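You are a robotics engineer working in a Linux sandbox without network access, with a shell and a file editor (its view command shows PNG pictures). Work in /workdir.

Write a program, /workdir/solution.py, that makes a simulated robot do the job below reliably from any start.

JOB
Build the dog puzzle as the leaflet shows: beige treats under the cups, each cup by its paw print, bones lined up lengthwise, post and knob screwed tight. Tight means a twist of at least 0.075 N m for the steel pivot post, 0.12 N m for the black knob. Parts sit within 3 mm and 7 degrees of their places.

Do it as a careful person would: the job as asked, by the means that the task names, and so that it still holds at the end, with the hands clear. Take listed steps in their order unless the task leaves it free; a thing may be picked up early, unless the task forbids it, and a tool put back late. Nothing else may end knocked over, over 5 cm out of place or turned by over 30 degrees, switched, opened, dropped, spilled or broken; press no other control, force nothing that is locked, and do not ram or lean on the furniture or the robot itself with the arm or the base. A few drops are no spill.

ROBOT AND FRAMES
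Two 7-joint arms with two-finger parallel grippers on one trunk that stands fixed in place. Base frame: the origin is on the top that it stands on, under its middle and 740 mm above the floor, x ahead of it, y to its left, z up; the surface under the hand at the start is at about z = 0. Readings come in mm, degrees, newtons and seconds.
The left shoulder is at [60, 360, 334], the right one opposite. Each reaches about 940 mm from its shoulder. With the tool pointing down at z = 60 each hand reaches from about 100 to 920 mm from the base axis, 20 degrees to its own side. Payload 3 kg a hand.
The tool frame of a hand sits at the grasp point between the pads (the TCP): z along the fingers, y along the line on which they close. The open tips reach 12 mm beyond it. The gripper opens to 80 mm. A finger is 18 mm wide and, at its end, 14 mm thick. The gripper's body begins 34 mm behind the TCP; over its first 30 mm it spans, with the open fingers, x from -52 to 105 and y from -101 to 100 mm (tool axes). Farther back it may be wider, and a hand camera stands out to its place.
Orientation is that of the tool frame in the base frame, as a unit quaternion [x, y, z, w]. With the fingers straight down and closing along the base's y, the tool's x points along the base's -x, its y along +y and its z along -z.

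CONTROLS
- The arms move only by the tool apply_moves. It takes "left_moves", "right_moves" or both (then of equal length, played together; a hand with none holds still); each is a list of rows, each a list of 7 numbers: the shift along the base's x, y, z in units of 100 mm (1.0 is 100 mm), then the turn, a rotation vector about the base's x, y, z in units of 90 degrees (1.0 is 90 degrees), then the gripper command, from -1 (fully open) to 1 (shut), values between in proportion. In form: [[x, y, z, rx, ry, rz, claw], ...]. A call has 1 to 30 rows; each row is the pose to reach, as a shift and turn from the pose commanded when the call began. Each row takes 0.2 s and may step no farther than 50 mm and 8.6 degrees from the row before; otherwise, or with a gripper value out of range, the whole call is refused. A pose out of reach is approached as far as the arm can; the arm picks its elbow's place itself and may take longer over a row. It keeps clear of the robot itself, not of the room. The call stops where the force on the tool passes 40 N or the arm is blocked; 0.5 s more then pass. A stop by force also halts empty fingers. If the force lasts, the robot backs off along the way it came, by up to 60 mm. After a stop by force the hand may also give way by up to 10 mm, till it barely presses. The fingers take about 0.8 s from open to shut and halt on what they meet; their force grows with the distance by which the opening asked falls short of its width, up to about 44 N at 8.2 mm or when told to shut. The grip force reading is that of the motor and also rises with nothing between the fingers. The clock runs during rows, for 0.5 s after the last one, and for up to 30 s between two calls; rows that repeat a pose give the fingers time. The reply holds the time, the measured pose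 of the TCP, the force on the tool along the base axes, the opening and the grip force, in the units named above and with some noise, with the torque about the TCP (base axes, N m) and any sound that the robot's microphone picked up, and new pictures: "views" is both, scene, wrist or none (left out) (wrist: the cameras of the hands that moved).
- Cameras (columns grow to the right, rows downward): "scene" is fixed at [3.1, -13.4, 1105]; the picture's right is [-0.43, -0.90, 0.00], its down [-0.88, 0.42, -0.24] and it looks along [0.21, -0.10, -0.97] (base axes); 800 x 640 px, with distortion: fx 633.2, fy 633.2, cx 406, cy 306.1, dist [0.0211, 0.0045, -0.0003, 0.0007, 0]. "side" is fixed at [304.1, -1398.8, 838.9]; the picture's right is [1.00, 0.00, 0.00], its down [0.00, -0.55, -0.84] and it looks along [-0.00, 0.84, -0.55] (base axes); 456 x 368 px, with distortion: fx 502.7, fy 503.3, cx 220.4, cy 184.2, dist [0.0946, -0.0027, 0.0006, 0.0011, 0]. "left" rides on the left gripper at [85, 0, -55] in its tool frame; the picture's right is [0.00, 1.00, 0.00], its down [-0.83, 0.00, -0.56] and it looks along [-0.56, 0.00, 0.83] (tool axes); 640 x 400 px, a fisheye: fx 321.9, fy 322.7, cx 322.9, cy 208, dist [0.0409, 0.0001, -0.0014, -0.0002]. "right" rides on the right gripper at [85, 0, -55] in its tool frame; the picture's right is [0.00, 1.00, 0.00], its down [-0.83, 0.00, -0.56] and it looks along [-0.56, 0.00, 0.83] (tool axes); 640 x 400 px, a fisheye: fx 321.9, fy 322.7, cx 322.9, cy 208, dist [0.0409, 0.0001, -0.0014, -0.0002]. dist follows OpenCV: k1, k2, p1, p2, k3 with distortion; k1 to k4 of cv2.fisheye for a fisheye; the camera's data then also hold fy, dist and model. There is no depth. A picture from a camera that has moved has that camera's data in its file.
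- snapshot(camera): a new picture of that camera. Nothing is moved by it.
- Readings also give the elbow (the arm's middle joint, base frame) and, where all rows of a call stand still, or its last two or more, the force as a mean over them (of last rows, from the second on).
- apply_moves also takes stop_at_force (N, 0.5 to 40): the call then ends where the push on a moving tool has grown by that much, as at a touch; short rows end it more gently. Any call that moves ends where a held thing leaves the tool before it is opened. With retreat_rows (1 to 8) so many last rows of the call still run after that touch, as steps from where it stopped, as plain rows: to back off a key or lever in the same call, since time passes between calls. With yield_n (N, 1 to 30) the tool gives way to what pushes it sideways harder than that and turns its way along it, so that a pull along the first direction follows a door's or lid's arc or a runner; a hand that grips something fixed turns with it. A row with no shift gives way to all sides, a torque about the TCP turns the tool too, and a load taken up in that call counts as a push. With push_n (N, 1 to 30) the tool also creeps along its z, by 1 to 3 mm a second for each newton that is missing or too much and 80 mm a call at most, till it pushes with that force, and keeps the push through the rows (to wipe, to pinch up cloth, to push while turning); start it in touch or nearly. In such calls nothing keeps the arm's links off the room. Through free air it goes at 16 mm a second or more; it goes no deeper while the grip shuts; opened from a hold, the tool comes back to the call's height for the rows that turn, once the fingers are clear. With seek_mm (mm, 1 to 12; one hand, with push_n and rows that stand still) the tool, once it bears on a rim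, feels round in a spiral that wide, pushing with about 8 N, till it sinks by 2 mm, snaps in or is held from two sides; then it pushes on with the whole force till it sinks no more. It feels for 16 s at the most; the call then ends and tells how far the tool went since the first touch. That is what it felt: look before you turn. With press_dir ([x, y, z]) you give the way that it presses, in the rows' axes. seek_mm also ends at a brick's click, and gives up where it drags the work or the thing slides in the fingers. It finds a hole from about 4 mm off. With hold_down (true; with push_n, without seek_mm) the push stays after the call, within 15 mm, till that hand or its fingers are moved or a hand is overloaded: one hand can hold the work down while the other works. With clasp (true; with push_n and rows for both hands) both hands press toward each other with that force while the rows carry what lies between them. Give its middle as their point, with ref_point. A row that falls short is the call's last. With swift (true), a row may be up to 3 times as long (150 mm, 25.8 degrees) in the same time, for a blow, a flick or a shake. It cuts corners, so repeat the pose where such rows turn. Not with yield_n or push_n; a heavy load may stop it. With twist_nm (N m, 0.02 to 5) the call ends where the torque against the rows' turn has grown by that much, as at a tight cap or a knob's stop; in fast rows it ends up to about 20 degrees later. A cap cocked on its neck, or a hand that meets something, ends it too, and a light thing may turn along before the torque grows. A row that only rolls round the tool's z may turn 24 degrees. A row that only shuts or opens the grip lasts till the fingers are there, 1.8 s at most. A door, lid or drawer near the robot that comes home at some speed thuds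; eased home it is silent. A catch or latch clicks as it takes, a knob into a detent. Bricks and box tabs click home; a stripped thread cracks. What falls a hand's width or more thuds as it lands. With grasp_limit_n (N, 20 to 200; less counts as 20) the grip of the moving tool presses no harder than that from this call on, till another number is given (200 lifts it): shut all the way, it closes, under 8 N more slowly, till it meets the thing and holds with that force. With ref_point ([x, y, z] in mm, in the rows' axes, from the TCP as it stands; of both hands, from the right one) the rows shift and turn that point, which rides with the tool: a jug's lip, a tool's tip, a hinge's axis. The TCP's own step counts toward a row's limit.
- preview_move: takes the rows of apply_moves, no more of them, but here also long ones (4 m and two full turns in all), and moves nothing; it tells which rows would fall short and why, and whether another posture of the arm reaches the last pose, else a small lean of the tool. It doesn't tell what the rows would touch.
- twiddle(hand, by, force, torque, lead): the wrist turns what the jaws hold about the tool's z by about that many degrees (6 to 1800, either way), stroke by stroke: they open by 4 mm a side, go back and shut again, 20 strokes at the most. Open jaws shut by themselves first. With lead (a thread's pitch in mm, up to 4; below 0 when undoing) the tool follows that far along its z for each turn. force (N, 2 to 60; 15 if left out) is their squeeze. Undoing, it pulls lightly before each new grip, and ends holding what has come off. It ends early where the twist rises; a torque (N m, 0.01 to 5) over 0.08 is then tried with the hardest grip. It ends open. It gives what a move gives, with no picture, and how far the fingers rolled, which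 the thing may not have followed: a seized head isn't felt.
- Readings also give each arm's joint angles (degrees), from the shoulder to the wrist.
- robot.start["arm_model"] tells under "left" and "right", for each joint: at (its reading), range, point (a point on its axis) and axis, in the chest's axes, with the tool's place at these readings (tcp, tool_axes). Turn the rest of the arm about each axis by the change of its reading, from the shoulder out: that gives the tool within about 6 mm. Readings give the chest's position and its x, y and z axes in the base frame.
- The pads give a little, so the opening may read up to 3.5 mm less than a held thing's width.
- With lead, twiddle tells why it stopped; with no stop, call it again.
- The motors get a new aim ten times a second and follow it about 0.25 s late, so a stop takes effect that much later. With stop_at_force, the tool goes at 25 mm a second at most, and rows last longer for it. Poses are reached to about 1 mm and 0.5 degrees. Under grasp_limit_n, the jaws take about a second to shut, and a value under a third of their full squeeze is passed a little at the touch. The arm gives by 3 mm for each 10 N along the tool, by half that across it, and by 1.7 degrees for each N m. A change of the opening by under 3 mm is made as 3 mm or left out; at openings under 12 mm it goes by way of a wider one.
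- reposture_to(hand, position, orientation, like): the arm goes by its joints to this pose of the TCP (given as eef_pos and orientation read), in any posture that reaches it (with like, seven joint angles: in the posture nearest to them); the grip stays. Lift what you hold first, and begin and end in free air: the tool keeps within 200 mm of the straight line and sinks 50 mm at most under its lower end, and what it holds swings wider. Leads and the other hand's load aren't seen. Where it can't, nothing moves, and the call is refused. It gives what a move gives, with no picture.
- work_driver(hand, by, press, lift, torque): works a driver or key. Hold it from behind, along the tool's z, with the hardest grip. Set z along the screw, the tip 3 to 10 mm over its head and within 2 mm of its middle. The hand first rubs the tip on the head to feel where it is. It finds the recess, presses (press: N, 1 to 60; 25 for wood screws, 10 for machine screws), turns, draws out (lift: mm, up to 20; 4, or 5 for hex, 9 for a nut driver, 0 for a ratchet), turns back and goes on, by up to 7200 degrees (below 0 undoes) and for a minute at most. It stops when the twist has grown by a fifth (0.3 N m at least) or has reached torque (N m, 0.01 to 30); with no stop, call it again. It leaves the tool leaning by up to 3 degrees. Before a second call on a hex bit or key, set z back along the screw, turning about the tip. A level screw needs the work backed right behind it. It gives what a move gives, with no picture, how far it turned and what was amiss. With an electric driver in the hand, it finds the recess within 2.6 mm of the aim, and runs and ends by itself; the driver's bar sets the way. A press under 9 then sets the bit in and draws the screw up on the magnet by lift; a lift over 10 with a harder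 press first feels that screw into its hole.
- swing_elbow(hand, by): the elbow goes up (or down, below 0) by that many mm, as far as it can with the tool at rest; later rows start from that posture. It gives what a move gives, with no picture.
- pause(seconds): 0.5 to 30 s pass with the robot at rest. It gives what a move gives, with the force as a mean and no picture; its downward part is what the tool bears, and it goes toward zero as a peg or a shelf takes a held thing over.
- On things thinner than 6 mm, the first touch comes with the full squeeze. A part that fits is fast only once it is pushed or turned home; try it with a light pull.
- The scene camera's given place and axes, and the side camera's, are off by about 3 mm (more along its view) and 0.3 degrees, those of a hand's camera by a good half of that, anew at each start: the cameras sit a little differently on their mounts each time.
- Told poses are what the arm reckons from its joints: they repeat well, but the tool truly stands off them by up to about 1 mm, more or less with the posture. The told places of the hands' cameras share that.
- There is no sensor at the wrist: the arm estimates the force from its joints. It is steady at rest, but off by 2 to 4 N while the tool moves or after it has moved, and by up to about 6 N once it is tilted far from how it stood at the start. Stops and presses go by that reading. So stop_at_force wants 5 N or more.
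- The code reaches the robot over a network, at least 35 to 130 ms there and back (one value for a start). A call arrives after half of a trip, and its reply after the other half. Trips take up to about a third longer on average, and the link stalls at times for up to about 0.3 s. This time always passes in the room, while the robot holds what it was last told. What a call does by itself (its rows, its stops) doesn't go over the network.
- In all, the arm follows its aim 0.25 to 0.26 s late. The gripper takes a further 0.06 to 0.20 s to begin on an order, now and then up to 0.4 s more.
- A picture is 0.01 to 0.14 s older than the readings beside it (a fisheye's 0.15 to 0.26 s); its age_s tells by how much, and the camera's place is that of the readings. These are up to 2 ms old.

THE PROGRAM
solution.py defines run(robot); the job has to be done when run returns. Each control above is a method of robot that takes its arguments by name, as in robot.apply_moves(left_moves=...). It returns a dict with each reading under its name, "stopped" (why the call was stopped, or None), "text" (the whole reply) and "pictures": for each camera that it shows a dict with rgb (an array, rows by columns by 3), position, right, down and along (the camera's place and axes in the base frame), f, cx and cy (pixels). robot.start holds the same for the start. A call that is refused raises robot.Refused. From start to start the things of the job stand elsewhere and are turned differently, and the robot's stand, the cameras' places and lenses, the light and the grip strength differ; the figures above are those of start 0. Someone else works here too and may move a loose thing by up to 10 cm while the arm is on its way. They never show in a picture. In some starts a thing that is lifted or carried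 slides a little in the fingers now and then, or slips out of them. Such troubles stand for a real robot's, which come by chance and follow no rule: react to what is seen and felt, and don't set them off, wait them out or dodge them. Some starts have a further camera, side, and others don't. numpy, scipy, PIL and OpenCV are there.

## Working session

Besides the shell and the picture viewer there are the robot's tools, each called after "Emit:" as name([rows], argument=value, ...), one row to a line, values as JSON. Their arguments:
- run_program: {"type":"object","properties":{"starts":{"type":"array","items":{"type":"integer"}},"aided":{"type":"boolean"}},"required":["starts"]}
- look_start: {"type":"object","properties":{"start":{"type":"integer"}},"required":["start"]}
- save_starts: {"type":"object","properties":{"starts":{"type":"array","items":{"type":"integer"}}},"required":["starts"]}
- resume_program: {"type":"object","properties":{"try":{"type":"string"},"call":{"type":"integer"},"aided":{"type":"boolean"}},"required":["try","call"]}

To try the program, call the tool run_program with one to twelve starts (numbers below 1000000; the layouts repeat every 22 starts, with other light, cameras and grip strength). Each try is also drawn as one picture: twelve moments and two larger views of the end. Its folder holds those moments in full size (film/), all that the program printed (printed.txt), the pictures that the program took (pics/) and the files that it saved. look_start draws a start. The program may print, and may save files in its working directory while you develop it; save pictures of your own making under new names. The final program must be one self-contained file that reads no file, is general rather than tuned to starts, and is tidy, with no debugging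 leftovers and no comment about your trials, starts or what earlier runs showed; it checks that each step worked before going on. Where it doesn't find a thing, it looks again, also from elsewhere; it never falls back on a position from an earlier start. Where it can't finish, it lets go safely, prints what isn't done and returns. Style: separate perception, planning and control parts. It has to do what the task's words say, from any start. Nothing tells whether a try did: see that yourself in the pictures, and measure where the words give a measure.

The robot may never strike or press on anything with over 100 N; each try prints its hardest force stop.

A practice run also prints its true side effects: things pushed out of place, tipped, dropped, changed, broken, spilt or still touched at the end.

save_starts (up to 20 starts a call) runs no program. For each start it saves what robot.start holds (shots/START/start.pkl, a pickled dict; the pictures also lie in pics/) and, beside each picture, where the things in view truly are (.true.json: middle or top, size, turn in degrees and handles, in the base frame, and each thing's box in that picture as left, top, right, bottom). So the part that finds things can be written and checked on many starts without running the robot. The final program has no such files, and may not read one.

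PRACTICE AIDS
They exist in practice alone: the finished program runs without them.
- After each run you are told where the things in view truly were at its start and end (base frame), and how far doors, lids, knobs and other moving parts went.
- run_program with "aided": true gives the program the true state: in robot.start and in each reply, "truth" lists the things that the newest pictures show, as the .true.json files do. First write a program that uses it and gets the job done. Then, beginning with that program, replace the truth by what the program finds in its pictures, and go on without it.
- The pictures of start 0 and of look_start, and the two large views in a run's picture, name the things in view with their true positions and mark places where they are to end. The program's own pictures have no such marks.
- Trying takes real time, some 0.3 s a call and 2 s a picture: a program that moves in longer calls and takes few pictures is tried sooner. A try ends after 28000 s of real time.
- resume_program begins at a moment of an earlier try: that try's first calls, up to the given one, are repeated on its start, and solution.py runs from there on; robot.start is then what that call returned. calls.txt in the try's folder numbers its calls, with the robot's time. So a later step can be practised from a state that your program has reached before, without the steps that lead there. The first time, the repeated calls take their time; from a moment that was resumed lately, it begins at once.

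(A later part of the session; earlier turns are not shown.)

```bash
cd /workdir && cat src/a_parts.py
```

```text
"""Build the dog puzzle of the leaflet with a two-armed robot.

The file has five parts: geometry and the catalogue of parts, perception,
planning, control, and the job itself.  Lengths are in mm, angles in degrees,
and a pose is a 4 x 4 matrix in the robot's base frame.
"""
import contextlib
import copy
import itertools
import re
from dataclasses import dataclass

import cv2
import numpy as np
from scipy.spatial.transform import Rotation

# =============================================================================
# Geometry and the catalogue of parts
# =============================================================================

UP = np.array([0.0, 0.0, 1.0])


def frame(place=(0, 0, 0), turn=(0, 0, 0)):
    """The pose with this origin and this rotation vector."""
    pose = np.eye(4)
    pose[:3, :3] = Rotation.from_rotvec(np.asarray(turn, float), degrees=True).as_matrix()
    pose[:3, 3] = place
    return pose


def upright(place, yaw=0.0):
    return frame(place, (0, 0, yaw))


def shifted(pose, by):
    """The pose moved along the base's axes."""
    return frame(by) @ pose


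def carry(pose, points):
    """Points given in the axes of a pose, in the axes that the pose is given in."""
    return np.asarray(points, float) @ pose[:3, :3].T + pose[:3, 3]


def raised(pose, by):
    return shifted(pose, by * UP)


def inverse(pose):
    return np.linalg.inv(pose)


def origin(pose):
    return pose[..., :3, 3]


def yaw_of(pose):
    return np.degrees(np.arctan2(pose[1, 0], pose[0, 0]))


def tilt_of(pose):
    return np.degrees(np.arccos(np.clip(pose[2, 2], -1, 1)))


def motion(pose, other):
    """The shift and the rotation vector, in the base's axes, that lead from one pose to the other."""
    return origin(other) - origin(pose), Rotation.from_matrix(other[:3, :3] @ pose[:3, :3].T).as_rotvec(degrees=True)


def between(pose, other, share):
    shift, turn = motion(pose, other)
    return frame(origin(pose) + share * shift, share * turn) @ frame(-origin(pose)) @ pose


def stepped(start, poses, step, turn):
    """The way from the start through the poses, in steps of at most this many mm and degrees."""
    way = []
    for pose in poses:
        shift, twist = motion(start, pose)
        count = int(np.ceil(max(length(shift) / step, length(twist) / turn, 0.1)))
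        way += [between(start, pose, (k + 1) / count) for k in range(count)]
        start = pose
    return way


def wrapped(angle, period=360.0):
    return (angle + period / 2) % period - period / 2


def length(vectors):
    return np.linalg.norm(vectors, axis=-1)


def unit(vectors):
    return vectors / (length(vectors)[..., None] + 1e-12)


def apart(pose, other):
    """The level distance between two poses."""
    return length(origin(pose)[..., :2] - origin(other)[..., :2])


def lattice(*axes):
    """All combinations of the values on these axes, one to a row."""
    return np.stack(np.meshgrid(*axes, indexing="ij"), -1).reshape(-1, len(axes)).astype(float)


def oval(middle, half_x, half_y, count):
    angle = np.linspace(0, 2 * np.pi, count, endpoint=False)
    return np.add(middle, np.stack([half_x * np.cos(angle), half_y * np.sin(angle)], 1))


def circle(radius, count=32, middle=(0, 0)):
    return oval(middle, radius, radius, count)


def mirrored(quarter, spacing):
    """The closed outline of which this is the quarter from +x round to +y, evenly sampled."""
    half = np.vstack([quarter, np.multiply(quarter, (-1, 1))[::-1]])
    loop = np.vstack([half, -half, half[:1]])
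    run = np.r_[0, np.cumsum(length(np.diff(loop, axis=0)))]
    at = np.linspace(0, run[-1], int(run[-1] / spacing), endpoint=False)
    return np.stack([np.interp(at, run, loop[:, 0]), np.interp(at, run, loop[:, 1])], 1)


def lifted(loop, z):
    return np.c_[loop, np.full(len(loop), float(z))]


def traced(loop, z):
    """The points of a level loop, with its direction at each of them."""
    return np.c_[lifted(loop, z), lifted(unit(np.roll(loop, -1, 0) - np.roll(loop, 1, 0)), 0)]


class Shape:
    """A solid that stands on its origin.  It knows its outline from above and its visible edges."""

    def __init__(self, outline, height, holes, period):
        self.outline, self.height, self.period = outline, height, period
        self.radius = length(outline).max()
        step = max(3.0, self.radius / 9)
        axis = np.arange(-np.ceil(self.radius / step), np.ceil(self.radius / step) + 1) * step
        cells = lattice(axis, axis)
        depth = self.depth(cells)
        for middle, radius in holes:
            depth = np.minimum(depth, length(cells - middle) - radius)
        outward = traced(outline, 0)[:, [4, 3]] * (1, -1)
        self.face = cells[depth > 1]
        self.halo = np.vstack([outline + gap * outward for gap in (4, 7)])[::1 + len(outline) // 50]

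    def depth(self, points):
        """How far inside the outline these points lie; below 0 outside."""
        loop = self.outline.astype(np.float32)
        return np.array([cv2.pointPolygonTest(loop, (float(x), float(y)), True) for x, y in points[:, :2]])


class Turned(Shape):
    """A solid of revolution: (radius, z) from its foot up, and the bore in its top."""

    def __init__(self, profile, bore=0.0):
        self.profile = np.array(profile, float)
        radii, heights = self.profile.T
        super().__init__(circle(radii.max()), heights[-1], [((0, 0), bore)] if bore else [], 0)
        self.bore, self.level = bore, heights[radii == radii.max()].mean()
        self.rims = np.vstack([traced(circle(r, 40), z) for r, z in self.profile]
                              + ([traced(circle(bore, 24), self.height)] if bore else []))
        levels = np.union1d(heights, np.arange(0, self.height, 8.0))
        self.skin = np.vstack([lifted(circle(self.radius_at(z), 16), z) for z in levels])
        self.rings = np.array([lifted(circle(r, 24), z) for r, z in self.profile])

    def radius_at(self, z):
        return np.interp(z, self.profile[:, 1], self.profile[:, 0], left=0, right=0)

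    def edges(self, eye):
        """Points and directions of the rims and flanks that show from this place."""
        lines = [self.rims]
        bearing, distance = np.arctan2(eye[1], eye[0]), length(eye[:2]) + 1e-6
        for (r0, z0), (r1, z1) in zip(self.profile[:-1], self.profile[1:]):
            graze = (r0 + (r1 - r0) / (z1 - z0) * (eye[2] - z0)) / distance
            if abs(graze) < 1:
                count = max(2, int((z1 - z0) / 3))
                share = (np.arange(count)[:, None] + 0.5) / count
                for angle in (bearing - np.arccos(graze), bearing + np.arccos(graze)):
                    low, high = (np.array([r * np.cos(angle), r * np.sin(angle), z]) for r, z in ((r0, z0), (r1, z1)))
                    lines.append(np.c_[low + share * (high - low), np.tile(unit(high - low), (count, 1))])
        lines = np.vstack(lines)
        sight = lines[:, None, :3] + unit(eye - lines[:, :3])[:, None] * np.arange(0.5, 50, 0.8)[:, None]
        return lines[~(length(sight[..., :2]) < self.radius_at(sight[..., 2]) - 0.15).any(1)]


class Slab(Shape):
    """A flat part: a quarter of its outline, its thickness, and the holes and prints on its top."""

    def __init__(self, quarter, height, holes=(), prints=(), period=180):
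        super().__init__(mirrored(quarter, max(3.0, np.max(quarter) / 24)), height, holes, period)
        self.level = height
        self.foot = traced(self.outline, 0)
        loops = [self.outline, *(circle(radius, 32, middle) for middle, radius in holes), *prints]
        self.top = np.vstack([traced(loop, height) for loop in loops])
        cells = lattice(*(np.arange(-size // 10, size // 10 + 1) * 10 for size in self.outline.max(0)))
        self.skin = np.vstack([lifted(self.outline[::2], z) for z in (0, height / 2)]
                              + [lifted(self.outline, height), lifted(cells[self.depth(cells) > 3], height)])

    def edges(self, eye):
        outward = self.foot[:, [4, 3]] * (1, -1)
        facing = (unit(eye - self.foot[:, :3])[:, :2] * outward).sum(1) > 0.2
        return np.vstack([self.top, self.foot[facing][::3]])


@dataclass(frozen=True)
class Tint:
    """The ranges of a surface's hue, saturation and brightness; the last is counted from the table's."""
    hue: tuple
    saturation: tuple
    light: tuple = (-3, 3)


@dataclass(frozen=True, eq=False)
class Kind:
    """A sort of part: its looks, how many there are, and how it is held."""
    name: str
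    shape: Shape
    tint: Tint
    count: int = 1
    grip_width: float = 0.0     # between the pads
    tip_height: float = 0.0     # of the finger tips over the part's foot
    grip_force: float = 200.0


BOARD_TOP = 30.0
WELLS = lattice((-122, 122), (-42, 42))
PAWS = lattice((-78, 78), (-58, 58))
PAW_PAD = np.array([0, -5.2])
PAW_TOES = ((-10.2, 2.2), (-3.8, 7.5), (3.8, 7.5), (10.2, 2.2))
PAW_PRINTS = ([oval(paw + PAW_PAD, 6.9, 5.7, 16) for paw in PAWS]
              + [oval(paw + toe, 2.6, 3.6, 8) for paw in PAWS for toe in PAW_TOES])
POCKETS = np.array([(-51.0, 0.0), (51.0, 0.0)])

BOARD_QUARTER = [(162, 0), *(circle(14, 24, (148, 68))[:7]), (0, 82)]
BOARD_HOLES = [((0, 0), 4.0), *((well, 25.5) for well in WELLS)]
BONE_QUARTER = [(72.5, 0), (75, 12), (75.5, 19), (74, 23), (70, 26), (62, 28.5), (52, 29), (20, 17), (0, 17)]
BONE_BORE = ((0, 0), 6.5)
LOBE, LOBE_WIDTH = 57.0, 55.0       # where a bone is widest

BARE_BOARD = Slab(BOARD_QUARTER, BOARD_TOP, BOARD_HOLES)
PRINTED_BOARD = Slab(BOARD_QUARTER, BOARD_TOP, BOARD_HOLES, PAW_PRINTS)
TREAT = Turned([(10.9, 0), (12.4, 1.7), (12.4, 12.3), (10.2, 14.5)])
CUP = Turned([(25, 0), (25, 15.8), (22, 24.2), (11, 31.7), (11, 48), (8, 51.3)])
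TREAT_BONE = Slab(BONE_QUARTER, 20, [BONE_BORE, *((pocket, 16.0) for pocket in POCKETS)])

WOOD = Tint((57, 77), (0.15, 0.7), (-0.7, 1.5))
BOARD = Kind("board", BARE_BOARD, WOOD)
BLOCK = Kind("post's block", Slab([(25, 0), (25, 25), (0, 25)], 30, period=90), WOOD)
POST = Kind("post", Turned([(4, 0), (4, 11.8), (6, 12), (6, 101.8), (4, 102), (4, 113.4)]), WOOD, 1, 12, 72)
BEIGE = Kind("beige treat", TREAT, Tint((62, 81), (0.25, 0.8), (-0.45, 1.5)), 4, 25, 4, 20)
BROWN = Kind("brown treat", TREAT, Tint((34, 57), (0.25, 0.72), (-1.7, -0.1)), 4, 25, 4, 20)
CUPS = (Kind("red cup", CUP, Tint((23, 41), (0.64, 2.5)), 1, 22, 33),
        Kind("yellow cup", CUP, Tint((73, 90), (0.64, 2.5)), 1, 22, 33),
        Kind("green cup", CUP, Tint((120, 160), (0.28, 1.5)), 1, 22, 33),
        Kind("blue cup", CUP, Tint((232, 256), (0.5, 2.0)), 1, 22, 33))
SPACER = Kind("spacer", Turned([(16, 0), (16, 14)], 6.3), Tint((0, 360), (0, 0.13), (-0.4, 1.5)), 1, 32, 3)
COLLAR = Kind("collar", Turned([(12, 0), (12, 14)], 6.3), Tint((62, 92), (0.33, 1.6), (-2.2, 2)), 1, 24, 3)
KNOB = Kind("knob", Turned([(16.6, 0), (16.6, 21.3), (11.7, 29)]), Tint((0, 360), (0, 0.19), (-2.5, -0.25)), 1, 33, 4)
ORANGE = Kind("orange bone", TREAT_BONE, Tint((50, 68), (0.42, 1.3), (-0.5, 1.5)), 1, 34, 5)
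TEAL = Kind("teal bone", TREAT_BONE, Tint((195, 220), (0.2, 1.3), (-0.7, 1.5)), 1, 34, 5)
WHITE = Kind("white bone", Slab(BONE_QUARTER, 14, [BONE_BORE]), Tint((0, 360), (0, 0.16), (0.3, 2.0)), 1, 34, 3)
LOOSE_KINDS = (ORANGE, TEAL, WHITE, BLOCK, *CUPS, BEIGE, BROWN, SPACER, COLLAR, KNOB)

POST_IN_BLOCK = 6.2     # the height of its lower end
POST_TOP = 131.5        # when it is screwed in
THREAD_PITCH = 1.25


@dataclass(eq=False)
class Part:
    """One part, where it was last seen, and how convincingly."""
    kind: Kind
    pose: np.ndarray
    score: float = 1.0

    @property
    def skin(self):
        return carry(self.pose, self.kind.shape.skin)
```

```bash
cd /workdir && cat src/b_see.py
```

```text
# =============================================================================
# Perception
# =============================================================================

TABLE_CHROMA = np.array([-0.13, -0.22])     # of the blue table in white light
TABLE_AREA = np.array([(-40.0, -800.0), (740.0, 800.0)])
OPPONENT = np.array([[1 / 3, 1 / 3, 1 / 3], [0.707, -0.707, 0], [0.408, 0.408, -0.816]], np.float32).T
NO_MOUNT_ERROR = np.zeros(6)
FAR = 3000.0


def sample(image, pixels):
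    """The image's values at these (column, row) places; 0 outside it."""
    flat = np.asarray(pixels, np.float32).reshape(-1, 2)
    rows = -(-len(flat) // 1024)
    grid = np.resize(flat, (max(rows, 1), 1024, 2))
    values = cv2.remap(image, grid, None, cv2.INTER_LINEAR)
    return values.reshape(-1, *image.shape[2:])[:len(flat)].reshape(*np.shape(pixels)[:-1], *image.shape[2:])


def within(values, limits, softness):
    """1 inside the limits, falling softly to 0 outside them."""
    return np.clip(np.minimum(values - limits[0], limits[1] - values) / softness + 0.5, 0, 1)


class View:
    """One picture: its lens, its colours, and how far each pixel sees before a known thing is in the way."""

    def __init__(self, picture, mount=NO_MOUNT_ERROR, cast=None):
        self.told = np.eye(4)
        self.told[:3, :3] = Rotation.from_matrix(
            np.array([picture["right"], picture["down"], picture["along"]]).T).as_matrix()
        self.told[:3, 3] = picture["position"]
        self.remount(mount)
        self.focal = np.array([picture["f"], picture.get("fy", picture["f"])])
        self.middle = np.array([picture["cx"], picture["cy"]])
        self.bend = np.asarray(picture.get("dist", np.zeros(5)), float)
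        self.fisheye = picture.get("model") == "fisheye"
        rgb = np.asarray(picture["rgb"], np.float32)
        self.sharp = cv2.GaussianBlur(rgb, (0, 0), 0.7) @ OPPONENT
        self.logs = np.log(cv2.GaussianBlur(rgb, (0, 0), 1.0) + 6) @ OPPONENT
        self.grain = np.median(self.contrast(self.sharp[::4, 2:], self.sharp[::4, :-2]))
        self.clear = np.zeros(rgb.shape[:2], np.float32)
        self.clear[3:-3, 3:-3] = FAR
        self.cast = cast
        self._colours = None

    def remount(self, mount):
        """Correct the camera's told place by a shift and a turn in its own axes."""
        self.mount = np.array(mount, float)
        self.pose = self.told @ frame(mount[:3], mount[3:])
        self.eye = origin(self.pose)

    def project(self, points):
        local = (points - self.eye) @ self.pose[:3, :3]
        radial = length(local[..., :2]) + 1e-9
        if self.fisheye:
            angle = np.arctan2(radial, local[..., 2])
            spread = angle * np.polyval([*self.bend[::-1], 1], angle ** 2)
        else:
            slope = radial / np.maximum(local[..., 2], 1)
            spread = slope * np.polyval([self.bend[1], self.bend[0], 1], np.minimum(slope ** 2, 2))
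        return local[..., :2] * (spread / radial)[..., None] * self.focal + self.middle

    def scale(self, points):
        """Pixels to a millimetre at these points."""
        return self.focal[0] / length(points - self.eye)

    def screen(self, outline, distance):
        mask = cv2.fillConvexPoly(np.zeros(self.clear.shape, np.uint8), cv2.convexHull(np.rint(outline).astype(np.int32)), 1)
        np.minimum(self.clear, distance, out=self.clear, where=mask > 0)

    def cover(self, points):
        """Rule out what lies behind the solid that these points span."""
        ahead = points[(points - self.eye) @ self.pose[:3, 2] > 1]
        if len(ahead) > 2:
            self.screen(self.project(ahead), length(ahead - self.eye).min() - 15)

    def cover_balls(self, middles, radii):
        for middle, radius in zip(middles, radii):
            if (middle - self.eye) @ self.pose[:3, 2] > radius:
                self.screen(circle(1.1 * radius * self.scale(middle) + 2, 16, self.project(middle)),
                            length(middle - self.eye) - radius)

    def without(self, solids):
        """This view with what lies behind these solids ruled out."""
        view = copy.copy(self)
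        view.clear = self.clear.copy()
        for points in solids:
            view.cover(points)
        return view

    def shows(self, points):
        return sample(self.clear, np.rint(self.project(points))) > length(points - self.eye)

    @staticmethod
    def contrast(one, other):
        return length((one - other) * (1, 1.3, 1.3)) / ((one[..., 0] + other[..., 0]) / 2 + 20)

    def find_cast(self):
        """The camera's colour cast, told from the table, which fills most of a view from high up."""
        spots = lifted(lattice(np.arange(150, 500, 8), np.arange(-400, 400, 8)), 0)
        chroma = sample(self.logs, self.project(spots[self.shows(spots)]))[:, 1:]
        bluish = chroma[chroma[:, 1] < np.percentile(chroma[:, 1], 60)]
        return np.median(bluish, 0) - TABLE_CHROMA

    @property
    def colours(self):
        """Hue, saturation and brightness over that of the table near by, and how like the table each pixel is."""
        if self._colours is None:
            if self.cast is None:
                self.cast = self.find_cast()
            chroma = (self.logs[..., 1:] - self.cast).astype(np.float32)
            table = within(length(chroma - TABLE_CHROMA), (-1, 0.14), 0.06).astype(np.float32) * (self.clear == FAR)
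            small = cv2.resize(np.dstack([table * self.logs[..., 0], table]), None, fx=0.25, fy=0.25,
                               interpolation=cv2.INTER_AREA)
            sums = (cv2.GaussianBlur(small, (0, 0), 6) + 0.02 * cv2.GaussianBlur(small, (0, 0), 25)
                    + 1e-4 * small.mean((0, 1)) + 1e-8 * np.float32([self.logs[..., 0].mean() - 0.3, 1]))
            ground = cv2.resize(sums[..., 0] / sums[..., 1], table.shape[::-1])
            hue = np.degrees(np.arctan2(chroma[..., 1], chroma[..., 0])) % 360
            self._colours = hue, length(chroma), self.logs[..., 0] - ground, table
        return self._colours

    def likeness(self, tint):
        """For each pixel, how well it agrees with a tint, from 0 to 1."""
        hue, saturation, light, _ = self.colours
        like = within(saturation, (tint.saturation[0] or -1, tint.saturation[1]), 0.08) * within(light, tint.light, 0.25)
        return like * within(hue, tint.hue, 8) if tint.hue != (0, 360) else like

    def plan(self, image, area, z, cell):
        """The image laid out on a level plane (x down the rows), and where that plane is in sight."""
        xs, ys = (np.arange(low, high, cell) for low, high in area.T)
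        points = lifted(lattice(xs, ys), z).reshape(len(xs), len(ys), 3)
        seen = self.shows(points)
        return sample(image.astype(np.float32), self.project(points)) * seen, seen

    def find_edges(self, lines, reach):
        """Look across each line element for the nearest strong edge: its pixel, normal, offset and strength."""
        pixels = self.project(lines[:, :3])
        normals = unit(self.project(lines[:, :3] + 0.1 * lines[:, 3:]) - pixels)[:, ::-1] * (1, -1)
        span = np.ceil(np.clip(reach * np.median(self.scale(lines[:, :3])), 2, 24))
        steps = np.arange(-span - 1.5, span + 1.6, 0.5)
        strip = sample(self.sharp, pixels[:, None] + steps[:, None] * normals[:, None])
        slope, steps = self.contrast(strip[:, 4:], strip[:, :-4]), steps[2:-2]
        peaks = (slope[:, 1:-1] >= slope[:, :-2]) & (slope[:, 1:-1] >= slope[:, 2:])
        merit = slope[:, 1:-1] * peaks * np.exp(-0.5 * (steps[1:-1] / span) ** 2)
        best = merit.argmax(1) + 1
        before, peak, after = (slope[np.arange(len(lines)), best + k] for k in (-1, 0, 1))
        offsets = steps[best] + np.clip(0.25 * (before - after) / np.minimum(before - 2 * peak + after, -1e-9), -1, 1)
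        return pixels + offsets[:, None] * normals, normals, offsets, merit.max(1) / max(self.grain, 0.012)

    def visible_edges(self, shape, pose):
        """The edges of a shape that this view can show, in the shape's own axes, and their share of all."""
        lines = shape.edges(carry(inverse(pose), self.eye))
        shown = self.shows(carry(pose, lines[:, :3]))
        return lines[shown], shown.mean()


@dataclass
class Fit:
    pose: np.ndarray
    support: float      # the share of the edges in view that the picture bears out
    shown: float        # the share of the edges that is in view


def placed_lines(pose, lines):
    return np.c_[carry(pose, lines[:, :3]), lines[:, 3:] @ pose[:3, :3].T]


def align(views, shape, guess, slack, reaches=(3, 2, 1, 1), mount_slack=NO_MOUNT_ERROR):
    """Move a shape till its edges lie on those in the pictures.

    The slack says how far off the guess may be, along and about the shape's own
    axes.  With a mount slack, the views' common mounting error is solved for too.
    """
    sigma = np.r_[slack, mount_slack].astype(float)
    loose = np.flatnonzero(sigma)
    state, mounts = np.zeros(12), [view.mount for view in views]

    def settle(values):
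        if np.any(mount_slack):
            for view, mount in zip(views, mounts):
                view.remount(mount + values[6:])
        return guess @ frame(values[:3], values[3:6])

    def misses(values):
        pose = settle(values)
        return np.concatenate([((view.project(carry(pose, points)) - found) * normals).sum(1)
                               for view, points, found, normals in matches])

    for reach in reaches:
        pose, matches, trust = settle(state), [], []
        for view in views:
            lines, _ = view.visible_edges(shape, pose)
            if len(lines) > 5:
                found, normals, _, strength = view.find_edges(placed_lines(pose, lines), reach)
                matches.append((view, lines[:, :3], found, normals))
                trust.append(np.clip((strength - 1.5) / 6, 0, 1))
        if not matches:
            return Fit(guess, 0.0, 0.0)
        for _ in range(4):
            miss = misses(state)
            slopes = np.stack([(misses(state + 0.01 * np.eye(12)[k]) - miss) / 0.01 for k in loose], 1)
            weights = np.concatenate(trust) / (1 + (miss / max(0.6, 0.3 * reach)) ** 2)
            normal = slopes.T @ (slopes * weights[:, None]) + np.diag(sigma[loose] ** -2)
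            state[loose] -= np.linalg.solve(normal, slopes.T @ (weights * miss) + state[loose] / sigma[loose] ** 2)
    return check_fit(views, shape, settle(state))


def check_fit(views, shape, pose):
    """How well the pictures bear out a shape at this pose."""
    agreeing, shares = [np.zeros(0)], []
    for view in views:
        lines, share = view.visible_edges(shape, pose)
        shares.append(share)
        if len(lines) > 5:
            lines = placed_lines(pose, lines)
            _, _, offsets, strength = view.find_edges(lines, 1)
            agreeing.append((strength > 3) & (abs(offsets) < np.maximum(1.0, 0.6 * view.scale(lines[:, :3]))))
    agreeing = np.concatenate(agreeing)
    return Fit(pose, agreeing.sum() / max(len(agreeing), 12), float(np.mean(shares)))


def spot(view, like, kind, area, foot, most):
    """Poses in the area at which a patch of the kind's colour has the kind's outline, the best first."""
    shape = kind.shape
    cell = 1.5 if shape.radius < 40 else 3.0
    area = area + np.array([[-1], [1]]) * (shape.radius + 10)
    like, seen = view.plan(like, area, foot + shape.level, cell)
    stride = int(np.ceil(shape.radius / 12 / cell))
    seeds = np.argwhere(cv2.GaussianBlur(like, (0, 0), 8 / cell)[::stride, ::stride] > 0.15) * stride * cell + area[0]
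    layers = np.dstack([like, seen.astype(np.float32)])

    def merits(guesses):
        turn = np.exp(1j * np.radians(guesses[:, 2:]))
        means = []
        for points in (shape.face, shape.halo):
            spots = turn * (points @ (1, 1j)) + ((guesses[:, :2] - area[0]) @ (1, 1j))[:, None]
            means.append(sample(layers, np.stack([spots.imag, spots.real], -1) / cell).mean(1).T)
        (face, face_seen), (halo, halo_seen) = means
        return face / np.maximum(face_seen, 0.75) - (halo + 0.3 * (1 - halo_seen))

    if not len(seeds):
        return []
    yaws = np.arange(0, shape.period, 10) if shape.period else [0]
    guesses = np.vstack([lifted(seeds, yaw) for yaw in yaws])
    scores = np.concatenate([merits(chunk) for chunk in np.array_split(guesses, 1 + len(guesses) // 2000)])
    nudges = lattice((-1, 0, 1), (-1, 0, 1), (-1, 0, 1) if shape.period else (0,))
    found = []
    while len(found) < most and scores.max() > 0.2:
        best = guesses[scores.argmax()]
        for step in (3, 3, 2, 1, 1):
            trials = best + step * nudges
            best = trials[merits(trials).argmax()]
        found.append(Part(kind, upright((best[0], best[1], foot), best[2]), merits(best[None])[0]))
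        scores[scores.argmax()] = 0
        scores[length(guesses[:, :2] - best[:2]) < 1.5 * shape.radius] = 0
    return found


def match_silhouette(view, like, shape, pose, reach):
    """Slide a round part over its support till its silhouette covers the like pixels best.  Returns the merit and the pose."""
    rings = view.project(carry(pose, shape.rings))
    middle = carry(pose, shape.height / 2 * UP)
    rim, span = (int(np.clip(size * view.scale(middle), 2, 50)) for size in (5, reach))
    corner = np.floor(rings.min((0, 1))).astype(int) - rim - 2
    size = np.minimum(np.ptp(rings, axis=(0, 1)).astype(int), 400) + 2 * rim + 6
    face = np.zeros(size[::-1], np.uint8)
    for piece in zip(rings, rings[1:]):
        cv2.fillConvexPoly(face, cv2.convexHull(np.rint(8 * (np.vstack(piece) - corner)).astype(np.int32)), 1, shift=3)
    halo = (cv2.distanceTransform(1 - face, cv2.DIST_L2, 3) <= rim + 1) - cv2.dilate(face, np.ones((3, 3)))
    pixels = lattice(*(np.arange(-span, count + span) for count in size[::-1]))[:, ::-1] + corner
    seen = sample(view.clear, pixels) > length(middle - view.eye)
    layers = [layer.reshape(size[::-1] + 2 * span).astype(np.float32) for layer in (sample(like, pixels) * seen, seen)]
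    (inside, inside_seen), (outside, outside_seen) = (
        [cv2.matchTemplate(layer, (mask / mask.sum()).astype(np.float32), cv2.TM_CCORR) for layer in layers] for mask in (face, halo))
    _, merit, _, best = cv2.minMaxLoc(inside / np.maximum(inside_seen, 0.75) - outside - 0.3 * (1 - outside_seen))
    slopes = view.project(middle + np.eye(3)[:2]) - view.project(middle)
    return merit, shifted(pose, (*np.linalg.solve(slopes.T, np.subtract(best, span)), 0))


def hollow(view, part):
    """Whether the middle of a round part's top is clearly darker than the ring round it."""
    middle, ring = (sample(view.logs, view.project(carry(part.pose, lifted(circle(radius), part.kind.shape.height))))
                    for radius in (2.5, 8.7))
    return ring[:, 0].mean() - middle[:, 0].mean() > 0.3


def sight(view, kind, area=TABLE_AREA, foot=0.0):
    """The parts of a kind in this view, found by their colour and borne out by their edges."""
    shape, parts = kind.shape, []
    slack = (5, 5, 2, 0.3, 0.3, 5) if kind is BOARD else (5, 5, 0, 0, 0, 5 if shape.period else 0)
    like = view.likeness(kind.tint).astype(np.float32)
    for part in spot(view, like, kind, area, foot, kind.count + 1):
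        if not shape.period:
            part.score, part.pose = match_silhouette(view, like, shape, part.pose, 10)
        fit = align([view], shape, part.pose, slack, (12, 8, 5, 3, 1) if kind is BOARD else (3, 2, 1))
        part = Part(kind, upright((*origin(fit.pose)[:2], foot), yaw_of(fit.pose)), part.score * fit.support)
        if part.score > 0.25 and (shape.period or kind in CUPS or hollow(view, part) == bool(shape.bore)):
            parts.append(part)
    return sorted(parts, key=lambda part: -part.score)


def around(pose, reach):
    return origin(pose)[:2] + np.array([[-reach], [reach]])


def overlap(part, other):
    """Whether two sightings claim the same place."""
    return any(a.kind.shape.depth(carry(inverse(a.pose), origin(b.pose))[None])[0] > -5
               for a, b in ((part, other), (other, part)))


def measure_held(view, shape, tool, hold):
    """Where a part is between the fingers.  It may have slid down since it was taken, or swung about the pads."""
    slack = (0.6, 0.3, 2.5, 0.3, 1.0, 0.5 if shape.period else 0)
    fit = align([view], shape, tool @ hold, slack)
    guesses = [tool @ hold @ frame(-6 * UP), *(tool @ frame(turn=(0, swing, 0)) @ hold for swing in (-13, -6, 6, 13))]
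    others = [align([view], shape, guess, np.multiply(slack, 1.5)) for guess in guesses if fit.support < 0.5]
    return max([fit, *others], key=lambda other: other.support + 0.15 * (other is fit))


def calibrate(views, board):
    """Solve for a hand camera's mounting error from views of the board at several turns of the wrist."""
    slack, mount_slack = (5, 5, 0.3, 0.3, 0.3, 3), (2, 2, 3, 0.3, 0.3, 0.3)
    pose = align(views, BARE_BOARD, board, slack, (8, 5, 3), mount_slack).pose
    pose = max((pose, pose @ upright((0, 0, 0), 180)), key=lambda pose: check_fit(views, PRINTED_BOARD, pose).support)
    return align(views, PRINTED_BOARD, pose, slack, (2, 1, 1), mount_slack)


def read_paws(views, board):
    """The cups in the order of the wells, as the colours of the paw prints beside the wells tell."""
    gaps = np.zeros((len(PAWS), len(CUPS)))
    for view, (k, paw) in itertools.product(views, enumerate(PAWS)):
        pad = carry(board, lifted(circle(2.5, 8, paw + PAW_PAD), BOARD_TOP))
        if view.shows(pad).all():
            hue = np.median(sample(view.colours[0].astype(np.float32), view.project(pad)))
            gaps[k] += [abs(wrapped(hue - np.mean(cup.tint.hue))) for cup in CUPS]
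    order = min(itertools.permutations(range(len(CUPS))), key=lambda order: gaps[range(len(PAWS)), order].sum())
    return [CUPS[k] for k in order]


def find_surroundings(views, board):
    """The table's left edge, and points on the leaflet, which leans back from where the table is lost from sight."""
    cell, area = 5.0, np.array([(150.0, -950.0), (780.0, 950.0)])
    xs, ys = (np.arange(low, high, cell) for low, high in area.T)
    table, seen = np.max([view.plan(view.colours[3], area, 0, cell) for view in views], 0)
    bare = (table > 0.5) | (seen == 0) & (xs > 450)[:, None]
    bare = cv2.morphologyEx(bare.astype(np.uint8), cv2.MORPH_OPEN, np.ones((4, 4)))
    corners = (carry(board, lifted(BARE_BOARD.outline, 0))[:, :2] - area[0]) / cell
    cv2.fillConvexPoly(bare, np.rint(corners[:, ::-1]).astype(np.int32), 1)
    bare = cv2.morphologyEx(bare, cv2.MORPH_CLOSE, np.ones((21, 21))) > 0
    across = np.flatnonzero(bare[xs < 450].mean(0) > 0.5)
    bare[xs < 450] = True
    foot = np.array([(xs[np.argmin(bare[:, k])] - cell, ys[k]) for k in across[::2] if not bare[xs < 680, k].all()])
    lean = np.tan(np.radians(28))
    leaflet = [lifted(foot.reshape(-1, 2) + (z * lean, 0), z) for z in np.arange(0, 275, 15)]
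    return ys[across[-1]], np.vstack(leaflet)


class World:
    """What is known of the table: the board, the loose parts, the fitted parts and the things round them."""

    def __init__(self, board, left_edge, leaflet):
        self.board = Part(BOARD, board)
        self.left_edge, self.leaflet = left_edge, leaflet
        self.loose, self.fitted = [], []
        self.post_in_block = True

    def move(self, part, pose):
        """Note where a part of the puzzle is now.  The board takes the fitted parts along; the others can only turn."""
        if part is self.board:
            change = upright((*origin(pose)[:2], 0), yaw_of(pose)) @ inverse(part.pose)
            for other in (part, *self.fitted):
                other.pose = change @ other.pose
        else:
            part.pose = upright(origin(part.pose), yaw_of(pose))

    def standing_posts(self):
        return [Part(POST, raised(part.pose, POST_IN_BLOCK))
                for part in self.loose if part.kind is BLOCK and self.post_in_block]

    def parts(self):
        return [self.board, *self.fitted, *self.loose, *self.standing_posts()]

    def built(self, kind):
        return next(part for part in (self.board, *self.fitted) if part.kind is kind)

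    def best(self, kind):
        """The most convincing loose parts of a kind, as many as there can be."""
        if kind is POST:
            return [Part(POST, raised(block.pose, POST_IN_BLOCK)) for block in self.best(BLOCK)]
        left = kind.count - sum(part.kind is kind for part in self.fitted)
        return sorted((part for part in self.loose if part.kind is kind), key=lambda part: -part.score)[:left]

    def forget(self, part):
        self.loose = [other for other in self.loose if other is not part]

    def take(self, part):
        self.forget(part)
        self.post_in_block &= part.kind is not POST

    def put_back(self, part):
        if part.kind is POST:
            self.post_in_block = True
        else:
            self.loose.append(part)

    def look_for(self, view, expected):
        """The part that a close view shows for an expected one, or None."""
        expected.score /= 2
        self.observe(view, around(expected.pose, 130))
        return min(self.best(expected.kind), key=lambda part: apart(part.pose, expected.pose), default=None)

    def observe(self, view, area=TABLE_AREA):
        """Bring the loose parts in an area up to date with a view."""
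        table = view.colours[3]
        view = view.without([self.leaflet, self.board.skin, *(part.skin for part in self.fitted)])
        seen = []
        for part in sorted((part for kind in LOOSE_KINDS for part in sight(view, kind, area)), key=lambda p: -p.score):
            behind_leaflet = length(self.leaflet[:, :2] - origin(part.pose)[:2]).min(initial=FAR) < 12
            if not behind_leaflet and not any(overlap(part, other) for other in seen):
                seen.append(part)
        for old in list(self.loose):
            face = carry(old.pose, lifted(old.kind.shape.face, old.kind.shape.level))
            rivals = [new for new in seen if overlap(old, new)]
            gone = view.shows(face).mean() > 0.7 and sample(table, view.project(face)).mean() > 0.6
            if gone or any(new.score > (0.6 if new.kind is old.kind else 0.9) * old.score for new in rivals):
                self.forget(old)
            else:
                seen = [new for new in seen if new not in rivals]
        self.loose += seen
```

```bash
cd /workdir && cat src/c_kin.py src/e_control.py
```

```text
# =============================================================================
# Planning
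# =============================================================================


def tool_poses(places, yaws, pitches):
    """Tool poses, in bulk.  At pitch 0 the fingers point down; above 0 the hand leans to its camera's side."""
    places = np.atleast_2d(places)
    angles = np.stack(np.broadcast_arrays(yaws, 180 - np.asarray(pitches), places[:, 0])[:2], 1)
    poses = np.tile(np.eye(4), (len(angles), 1, 1))
    poses[:, :3, :3] = Rotation.from_euler("ZY", angles, degrees=True).as_matrix()
    poses[:, :3, 3] = places
    return poses


def tool_pose(place, yaw=0.0, pitch=0.0):
    return tool_poses(place, yaw, pitch)[0]


def heading(tools):
    return np.degrees(np.arctan2(-tools[..., 0, 1], tools[..., 1, 1]))


def pitch_of(tool):
    return np.degrees(np.arctan2(-tool[2, 0], -tool[2, 2]))


def tip_drop(pitch):
    """How far the finger tips reach below the TCP."""
    return 12 * np.cos(np.radians(pitch)) + 9 * abs(np.sin(np.radians(pitch)))


def hand_boxes(opening):
    """The hand as boxes in tool axes, each (low, high); y counts to both sides.  The first two are the fingers."""
    half = opening / 2
    return np.array([[(-10, half, -10), (10, half + 14, 12)],
                     [(-11, half, -38), (11, half + 27, -10)],
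                     [(-23, -70, -105), (23, 70, -37)],         # the body
                     [(-19, -102, -105), (19, 102, -37)],
                     [(-52, -21, -110), (-20, 21, -49)],        # the box on its back
                     [(65, -22, -90), (105, 22, -43)],          # the camera
                     [(20, -12, -110), (70, 12, -80)],          # its bracket
                     [(-48, -48, -200), (48, 48, -105)]], float)


def corners(box):
    return lattice(*box.T)


def box_gaps(points, boxes):
    """How far points in tool axes lie outside each of these boxes of the hand; below 0 inside."""
    boxes, points = boxes.astype(np.float32), points.astype(np.float32)
    points[:, 1] = abs(points[:, 1])
    beyond = abs(points[:, None] - boxes.mean(1)) - (boxes[:, 1] - boxes[:, 0]) / 2
    return length(np.maximum(beyond, 0)) + np.minimum(beyond.max(-1), 0)


def stand_balls(shoulders):
    """The camera pole, which leans back, and the arms' bases as balls: their middles and radii."""
    pole = [(-0.2 * max(z - 60, 0), 0, z, 52 if z < 50 else 26) for z in range(10, 900, 30)]
    bracket = [(x, 0, 90, 24) for x in (-45, 20, 45)]
    bases = [(x, y, z, 72 if z < 150 else 60) for x, y, _ in shoulders for z in range(30, 280, 40)]
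    balls = np.array(pole + bracket + bases, float)
    return balls[:, :3], balls[:, 3]


def robot_stand(shoulders):
    """Points round the robot's fixed parts, with the margin that the robot itself keeps from its arms' bases."""
    solids = [lifted(circle(52), z) for z in (0, 22, 45)]
    solids += [lifted(circle(28, 16, (-0.2 * (z - 60), 0)), z) for z in range(60, 500, 20)]
    solids.append(lattice(np.arange(-70, 67, 17), (-24, -8, 8, 24), (75, 90, 105)))
    for x, y, _ in shoulders:
        solids += [lifted(circle(np.interp(z, (25, 40, 145, 170), (94, 102, 102, 80)), 72, (x, y)), z) for z in range(0, 280, 10)]
        solids.append(lattice(np.arange(-154, -20, 14.5), (-104, 104), (0, 20, 40, 60)) + (x, y, 0))
    return np.vstack(solids)


ELBOW_UP = (0, 10, 0, 120, 0, 50, 0)
CRAMPED = np.array([(0, 31, 35, 120, -17, 50, 0), (0, 52, 70, 120, -35, 50, 0),         # the elbow swung aside
                    (0, 75, 67, 162, -90, 110, 0),                                      # and folded
                    (0, 25, 20, 158, 140, -10, 0), (0, 25, -20, 158, 140, -10, 0)])     # the wrist turned over
BRANCHES = np.vstack([ELBOW_UP, CRAMPED, CRAMPED * (1, 1, -1, 1, -1, 1, 1)])


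class Kinematics:
    """One arm's joints, from the robot's own model.  All methods take many postures at once."""

    UPPER_ARM, LOWER_ARM = slice(0, 8), slice(8, 22)     # among the balls

    def __init__(self, start, side):
        model = start["arm_model"][side]
        chest = frame(start["chest position"])
        chest[:3, :3] = np.array(start["chest axes"]).T
        self.at = np.array(model["at"], float)
        self.low, self.high = np.array(model["range"], float).T
        self.points = carry(chest, model["point"])
        self.axes = unit(np.array(model["axis"]) @ chest[:3, :3].T)
        self.tool = frame(start[side + "_eef_pos"], Rotation.from_quat(start[side + "_orientation"]).as_rotvec(degrees=True))
        self.shoulder = self.points[0]
        self.cross = np.cross(np.eye(3)[None], self.axes[:, None])

    def chain(self, joints):
        """The tool's poses, and the points and axes of the joints."""
        angles = np.radians(joints - self.at)[..., None, None]
        turns = np.eye(3) + np.sin(angles) * self.cross + (1 - np.cos(angles)) * (self.cross @ self.cross)
        turn, shift = np.tile(np.eye(3), (len(joints), 1, 1)), np.zeros((len(joints), 3))
        points, axes = np.zeros((2, len(joints), 7, 3))
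        for k in range(7):
            points[:, k], axes[:, k] = turn @ self.points[k] + shift, turn @ self.axes[k]
            turn = turn @ turns[:, k]
            shift = points[:, k] - turn @ self.points[k]
        links = np.tile(np.eye(4), (len(joints), 1, 1))
        links[:, :3, :3], links[:, :3, 3] = turn, shift
        return links @ self.tool, points, axes

    def errors(self, joints, goals):
        """What the tool lacks of its goals (in m and rad), and how the joints act on that."""
        tools, points, axes = self.chain(joints)
        turn = Rotation.from_matrix(goals[:, :3, :3] @ tools[:, :3, :3].transpose(0, 2, 1)).as_rotvec()
        slopes = np.concatenate([np.cross(axes, origin(tools)[:, None] - points) / 1000, axes], 2)
        return np.c_[(origin(goals) - origin(tools)) / 1000, turn], slopes.transpose(0, 2, 1)

    def solve(self, goals, like=ELBOW_UP):
        """The postures that reach these poses with the elbow and the wrist lying as in the given ones."""
        def bearing(points):
            return np.degrees(np.arctan2(*(points - self.shoulder)[:, 1::-1].T))

        joints = np.zeros((len(goals), 7)) + like
        wrists = origin(goals) - 200 * goals[:, :3, 2]
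        joints[:, 0] = wrapped(bearing(wrists) - bearing(self.chain(joints)[1][:, 6])) * self.axes[0, 2]
        tools, _, axes = self.chain(joints)
        joints[:, 6] += wrapped(heading(goals) - heading(tools)) * np.sign(axes[:, 6, 2])
        joints = self.follow(joints, goals, 16, held=[2])
        middle = (self.low[6] + self.high[6]) / 2
        joints[:, 6] = middle + wrapped(joints[:, 6] - middle)
        return joints

    def follow(self, joints, goals, rounds=8, held=()):
        """The postures that reach the goals from these with the least motion, as the robot's rows do."""
        for _ in range(rounds):
            error, slopes = self.errors(joints, goals)
            slopes[:, :, held] = 0
            back = slopes.transpose(0, 2, 1)
            step = np.degrees(back @ np.linalg.solve(slopes @ back + 1e-5 * np.eye(6), error[..., None]))[..., 0]
            joints = joints + step / np.maximum(abs(step).max(1, keepdims=True) / 25, 1)
        return joints

    def leeway(self, joints, goals):
        """Degrees to the nearest joint limit or singular posture; -inf where the posture misses its goal."""
        low = np.maximum(self.low, [-180, -180, -180, 34, -180, -180, -360])      # the elbow is straight at 27
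        room = np.minimum(np.minimum(joints - low, self.high - joints).min(-1), length(joints[..., [1, 5]]) / 1.5)
        return np.where(length(self.errors(joints, goals)[0]) < 2e-3, room, -np.inf)

    def balls(self, joints):
        """The middles of balls that enclose the arm and its hand, for each posture, and the balls' radii."""
        tools, points, axes = self.chain(np.atleast_2d(joints))
        shoulder, upper, elbow, wrist, flange = (points[:, k] for k in (0, 2, 3, 4, 6))
        across, along, tcp = tools[:, :3, 1], tools[:, :3, 2], origin(tools)
        bulge = -np.sign(self.shoulder[1]) * axes[:, 5]
        forearm = wrist - 380 * axes[:, 4] * np.sign(((wrist - elbow) * axes[:, 4]).sum(1, keepdims=True))
        links = [(shoulder - 75 * axes[:, 1], shoulder + 75 * axes[:, 1], 3, 59),
                 (shoulder + (upper - shoulder) / 4, upper, 5, 62),
                 (elbow - 56 * axes[:, 3], elbow + 56 * axes[:, 3], 3, 60),
                 (forearm, wrist, 6, 62),
                 (0.6 * wrist + 0.4 * forearm + 60 * bulge, wrist + 80 * bulge, 3, 50),
                 (flange - 140 * along, flange - 20 * along, 3, 56),
                 (tcp - 70 * along - 68 * across, tcp - 70 * along + 68 * across, 4, 40),
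                 (tcp - 64 * along + 85 * tools[:, :3, 0], tcp - 20 * along, 2, 36)]
        middles = np.concatenate([np.linspace(a, b, count, axis=1) for a, b, count, _ in links], 1)
        return middles, np.concatenate([[radius] * count for _, _, count, radius in links])
# =============================================================================
# Control
# =============================================================================


class Setback(Exception):
    """A step didn't work; it may be tried again."""


class Declined(Setback):
    """The robot refused a call; nothing has moved."""


class Dropped(Setback):
    """The part left the fingers."""


class Displaced(Setback):
    """The puzzle isn't where it was."""


def slipped(stopped):
    return "left the tool" in (stopped or "")


class Body:
    """The robot as a whole: its last readings, its two arms, and the calls that move them."""

    def __init__(self, robot):
        self.robot, self.readings = robot, robot.start
        self.arms = [Arm(self, side) for side in ("left", "right")]

    def call(self, control, **arguments):
        try:
            self.readings = getattr(self.robot, control)(**arguments)
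        except self.robot.Refused as refusal:
            raise Declined(f"{control} was refused: {refusal}") from refusal
        return self.readings

    def play(self, ways, look=False, **guards):
        """Run the arms through these poses, a row to each.  Returns why that was stopped, or None."""
        count = max(map(len, ways.values()))
        ways = {arm: way + way[-1:] * (count - len(way) + 2 * look) for arm, way in ways.items()}
        while True:
            size = min(arm.rows_in_reach(way) for arm, way in ways.items())
            final = size == len(next(iter(ways.values())))
            moves = {arm.side + "_moves": arm.rows(way[:size]) for arm, way in ways.items()}
            stopped = self.call("apply_moves", **moves, **guards, views="wrist" if look and final else "none")["stopped"]
            short = [arm for arm, way in ways.items() if not arm.arrived(way[size - 1], stopped or "push_n" in guards)]
            if slipped(stopped):
                raise Dropped("the part slipped out of the fingers")
            if short and not stopped and "push_n" not in guards:
                stopped = "the arm fell short"
            if stopped or final:
                return stopped
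            ways = {arm: way[size:] for arm, way in ways.items()}

    def view(self, picture, mount=NO_MOUNT_ERROR, cast=None, riding=None):
        """A picture as a view, with the robot itself ruled out."""
        view = View(picture, mount, cast)
        view.cover_balls(*stand_balls([arm.kinematics.shoulder for arm in self.arms]))
        for arm in self.arms:
            (middles,), radii = arm.kinematics.balls(arm.joints)
            links = Kinematics.UPPER_ARM if arm is riding else slice(None)
            view.cover_balls(middles[links], radii[links])
            boxes = hand_boxes(arm.width)
            slices = [np.array([(-23, y, -50), (23, y + 34, -36)]) for y in np.arange(-102, 102, 34)]
            boxes = [*boxes[:2], *(boxes[:2] * (1, -1, 1)), *(slices if arm is riding else boxes[2:])]
            for box in boxes:
                view.cover(carry(arm.pose, corners(box)))
        return view


class Arm:
    """One arm with its hand and its camera."""

    def __init__(self, body, side):
        self.body, self.side = body, side
        self.kinematics = Kinematics(body.readings, side)
        self.parked_posture = self.kinematics.solve(PARKED[side][None])[0]
        self.aim = self.pose
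        self.opening = FULL_OPENING
        self.mount, self.cast = NO_MOUNT_ERROR, None

    def reading(self, name):
        return self.body.readings[f"{self.side}_{name}"]

    @property
    def pose(self):
        return frame(self.reading("eef_pos"), Rotation.from_quat(self.reading("orientation")).as_rotvec(degrees=True))

    @property
    def joints(self):
        return np.array(self.reading("joint angles"), float)

    @property
    def width(self):
        return self.reading("gripper_width")

    @property
    def parked(self):
        return length(origin(self.aim) - origin(PARKED[self.side])) < 30

    def rows(self, way):
        claw = 1 - 2 * self.opening / FULL_OPENING
        return [np.r_[shift / 100, turn / 90, claw].tolist() for shift, turn in (motion(self.aim, pose) for pose in way)]

    def rows_in_reach(self, way):
        """How many of these poses fit into one call."""
        turns = [length(motion(self.aim, pose)[1]) for pose in way[:30]]
        return next((k for k, turn in enumerate(turns) if turn > 165), len(turns))

    def arrived(self, aim, interrupted):
        """Keep track of the commanded pose, which the rows count from, and tell whether the tool got there."""
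        there = max(map(length, motion(aim, self.pose))) < 4
        self.aim = between(aim, self.pose, 0.4) if there and not interrupted else self.pose
        return there

    def way(self, poses, step=45.0):
        """The rows for a path, which rests for one row at each sharp corner."""
        way, before = [], self.aim
        for pose, after in zip(poses, [*poses[1:], poses[-1]]):
            way += stepped(before, [pose], step, 8.0)
            come, go = origin(pose) - origin(before), origin(after) - origin(pose)
            if min(length(come), length(go)) > 3 and unit(come) @ unit(go) < 0.5:
                way.append(pose)
            before = pose
        return way

    def go(self, *poses, step=45.0, look=False):
        """Move through free air; with look, return the view from there."""
        stopped = self.body.play({self: self.way(poses, step)}, look)
        if stopped:
            raise Setback(f"the {self.side} arm was stopped: {stopped}")
        return self.last_view() if look else None

    def feel(self, *poses, step=2.5, force=6.0, look=False):
        """Move slowly and stop at a touch.  Returns whether the tool was held up."""
        return bool(self.body.play({self: self.way(poses, step)}, look, stop_at_force=force))

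    def seek(self, reach, force):
        """Press down and feel round for a hole."""
        self.body.play({self: [self.aim] * 3}, push_n=force, seek_mm=reach, press_dir=[0, 0, -1])

    def set_fingers(self, opening, force=None):
        self.opening = opening
        self.body.play({self: [self.aim] * 2}, **({"grasp_limit_n": force} if force else {}))

    def last_view(self):
        view = self.body.view(self.body.readings["pictures"][self.side], self.mount, self.cast, self)
        self.cast = view.cast = view.find_cast() if self.cast is None else self.cast
        return view

    def look(self):
        self.body.play({self: [self.aim]}, look=True)
        return self.last_view()

    def leeway_at(self, pose):
        """The room left to the joints if the tool went straight to this pose."""
        return self.kinematics.leeway(self.kinematics.follow(self.joints[None], pose[None]), pose[None])[0]

    def can_reach(self, pose):
        """Whether the robot's own preview finds the straight way to this pose in reach."""
        return "fall short" not in self.body.robot.preview_move(**{self.side + "_moves": self.rows([pose])})["text"]

    def swing(self, route, goal):
        """Move by the joints through these postures; the last one stands for the goal."""
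        legs = [leg for start, end in zip([self.joints, *route], route) for leg in gentle_legs(self.kinematics, start, end)]
        for posture, pose in zip(legs, [*self.kinematics.chain(np.array(legs))[0][:-1], goal]):
            q0, t0 = self.joints, self.body.readings["time_s"]
            stopped = self.body.call("reposture_to", hand=self.side, position=origin(pose).tolist(), like=posture.tolist(),
                                     orientation=Rotation.from_matrix(pose[:3, :3]).as_quat().tolist())["stopped"]
            if abs(self.joints - posture).max() > 8: note("SWING", self.joints - posture, posture - q0, self.body.readings["time_s"] - t0)
            if not self.arrived(pose, stopped) or stopped:
                raise (Dropped if slipped(stopped) else Setback)(f"the {self.side} arm was stopped: {stopped}")

    def twiddle(self, by, torque):
        """Screw what is between the fingers downward.  Returns whether it came tight."""
        reply = self.body.call("twiddle", hand=self.side, by=by, force=20, torque=torque, lead=THREAD_PITCH)
        self.aim, self.opening = self.pose, self.width
        return "rose to the torque" in (reply["stopped"] or "") + reply["text"]
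```

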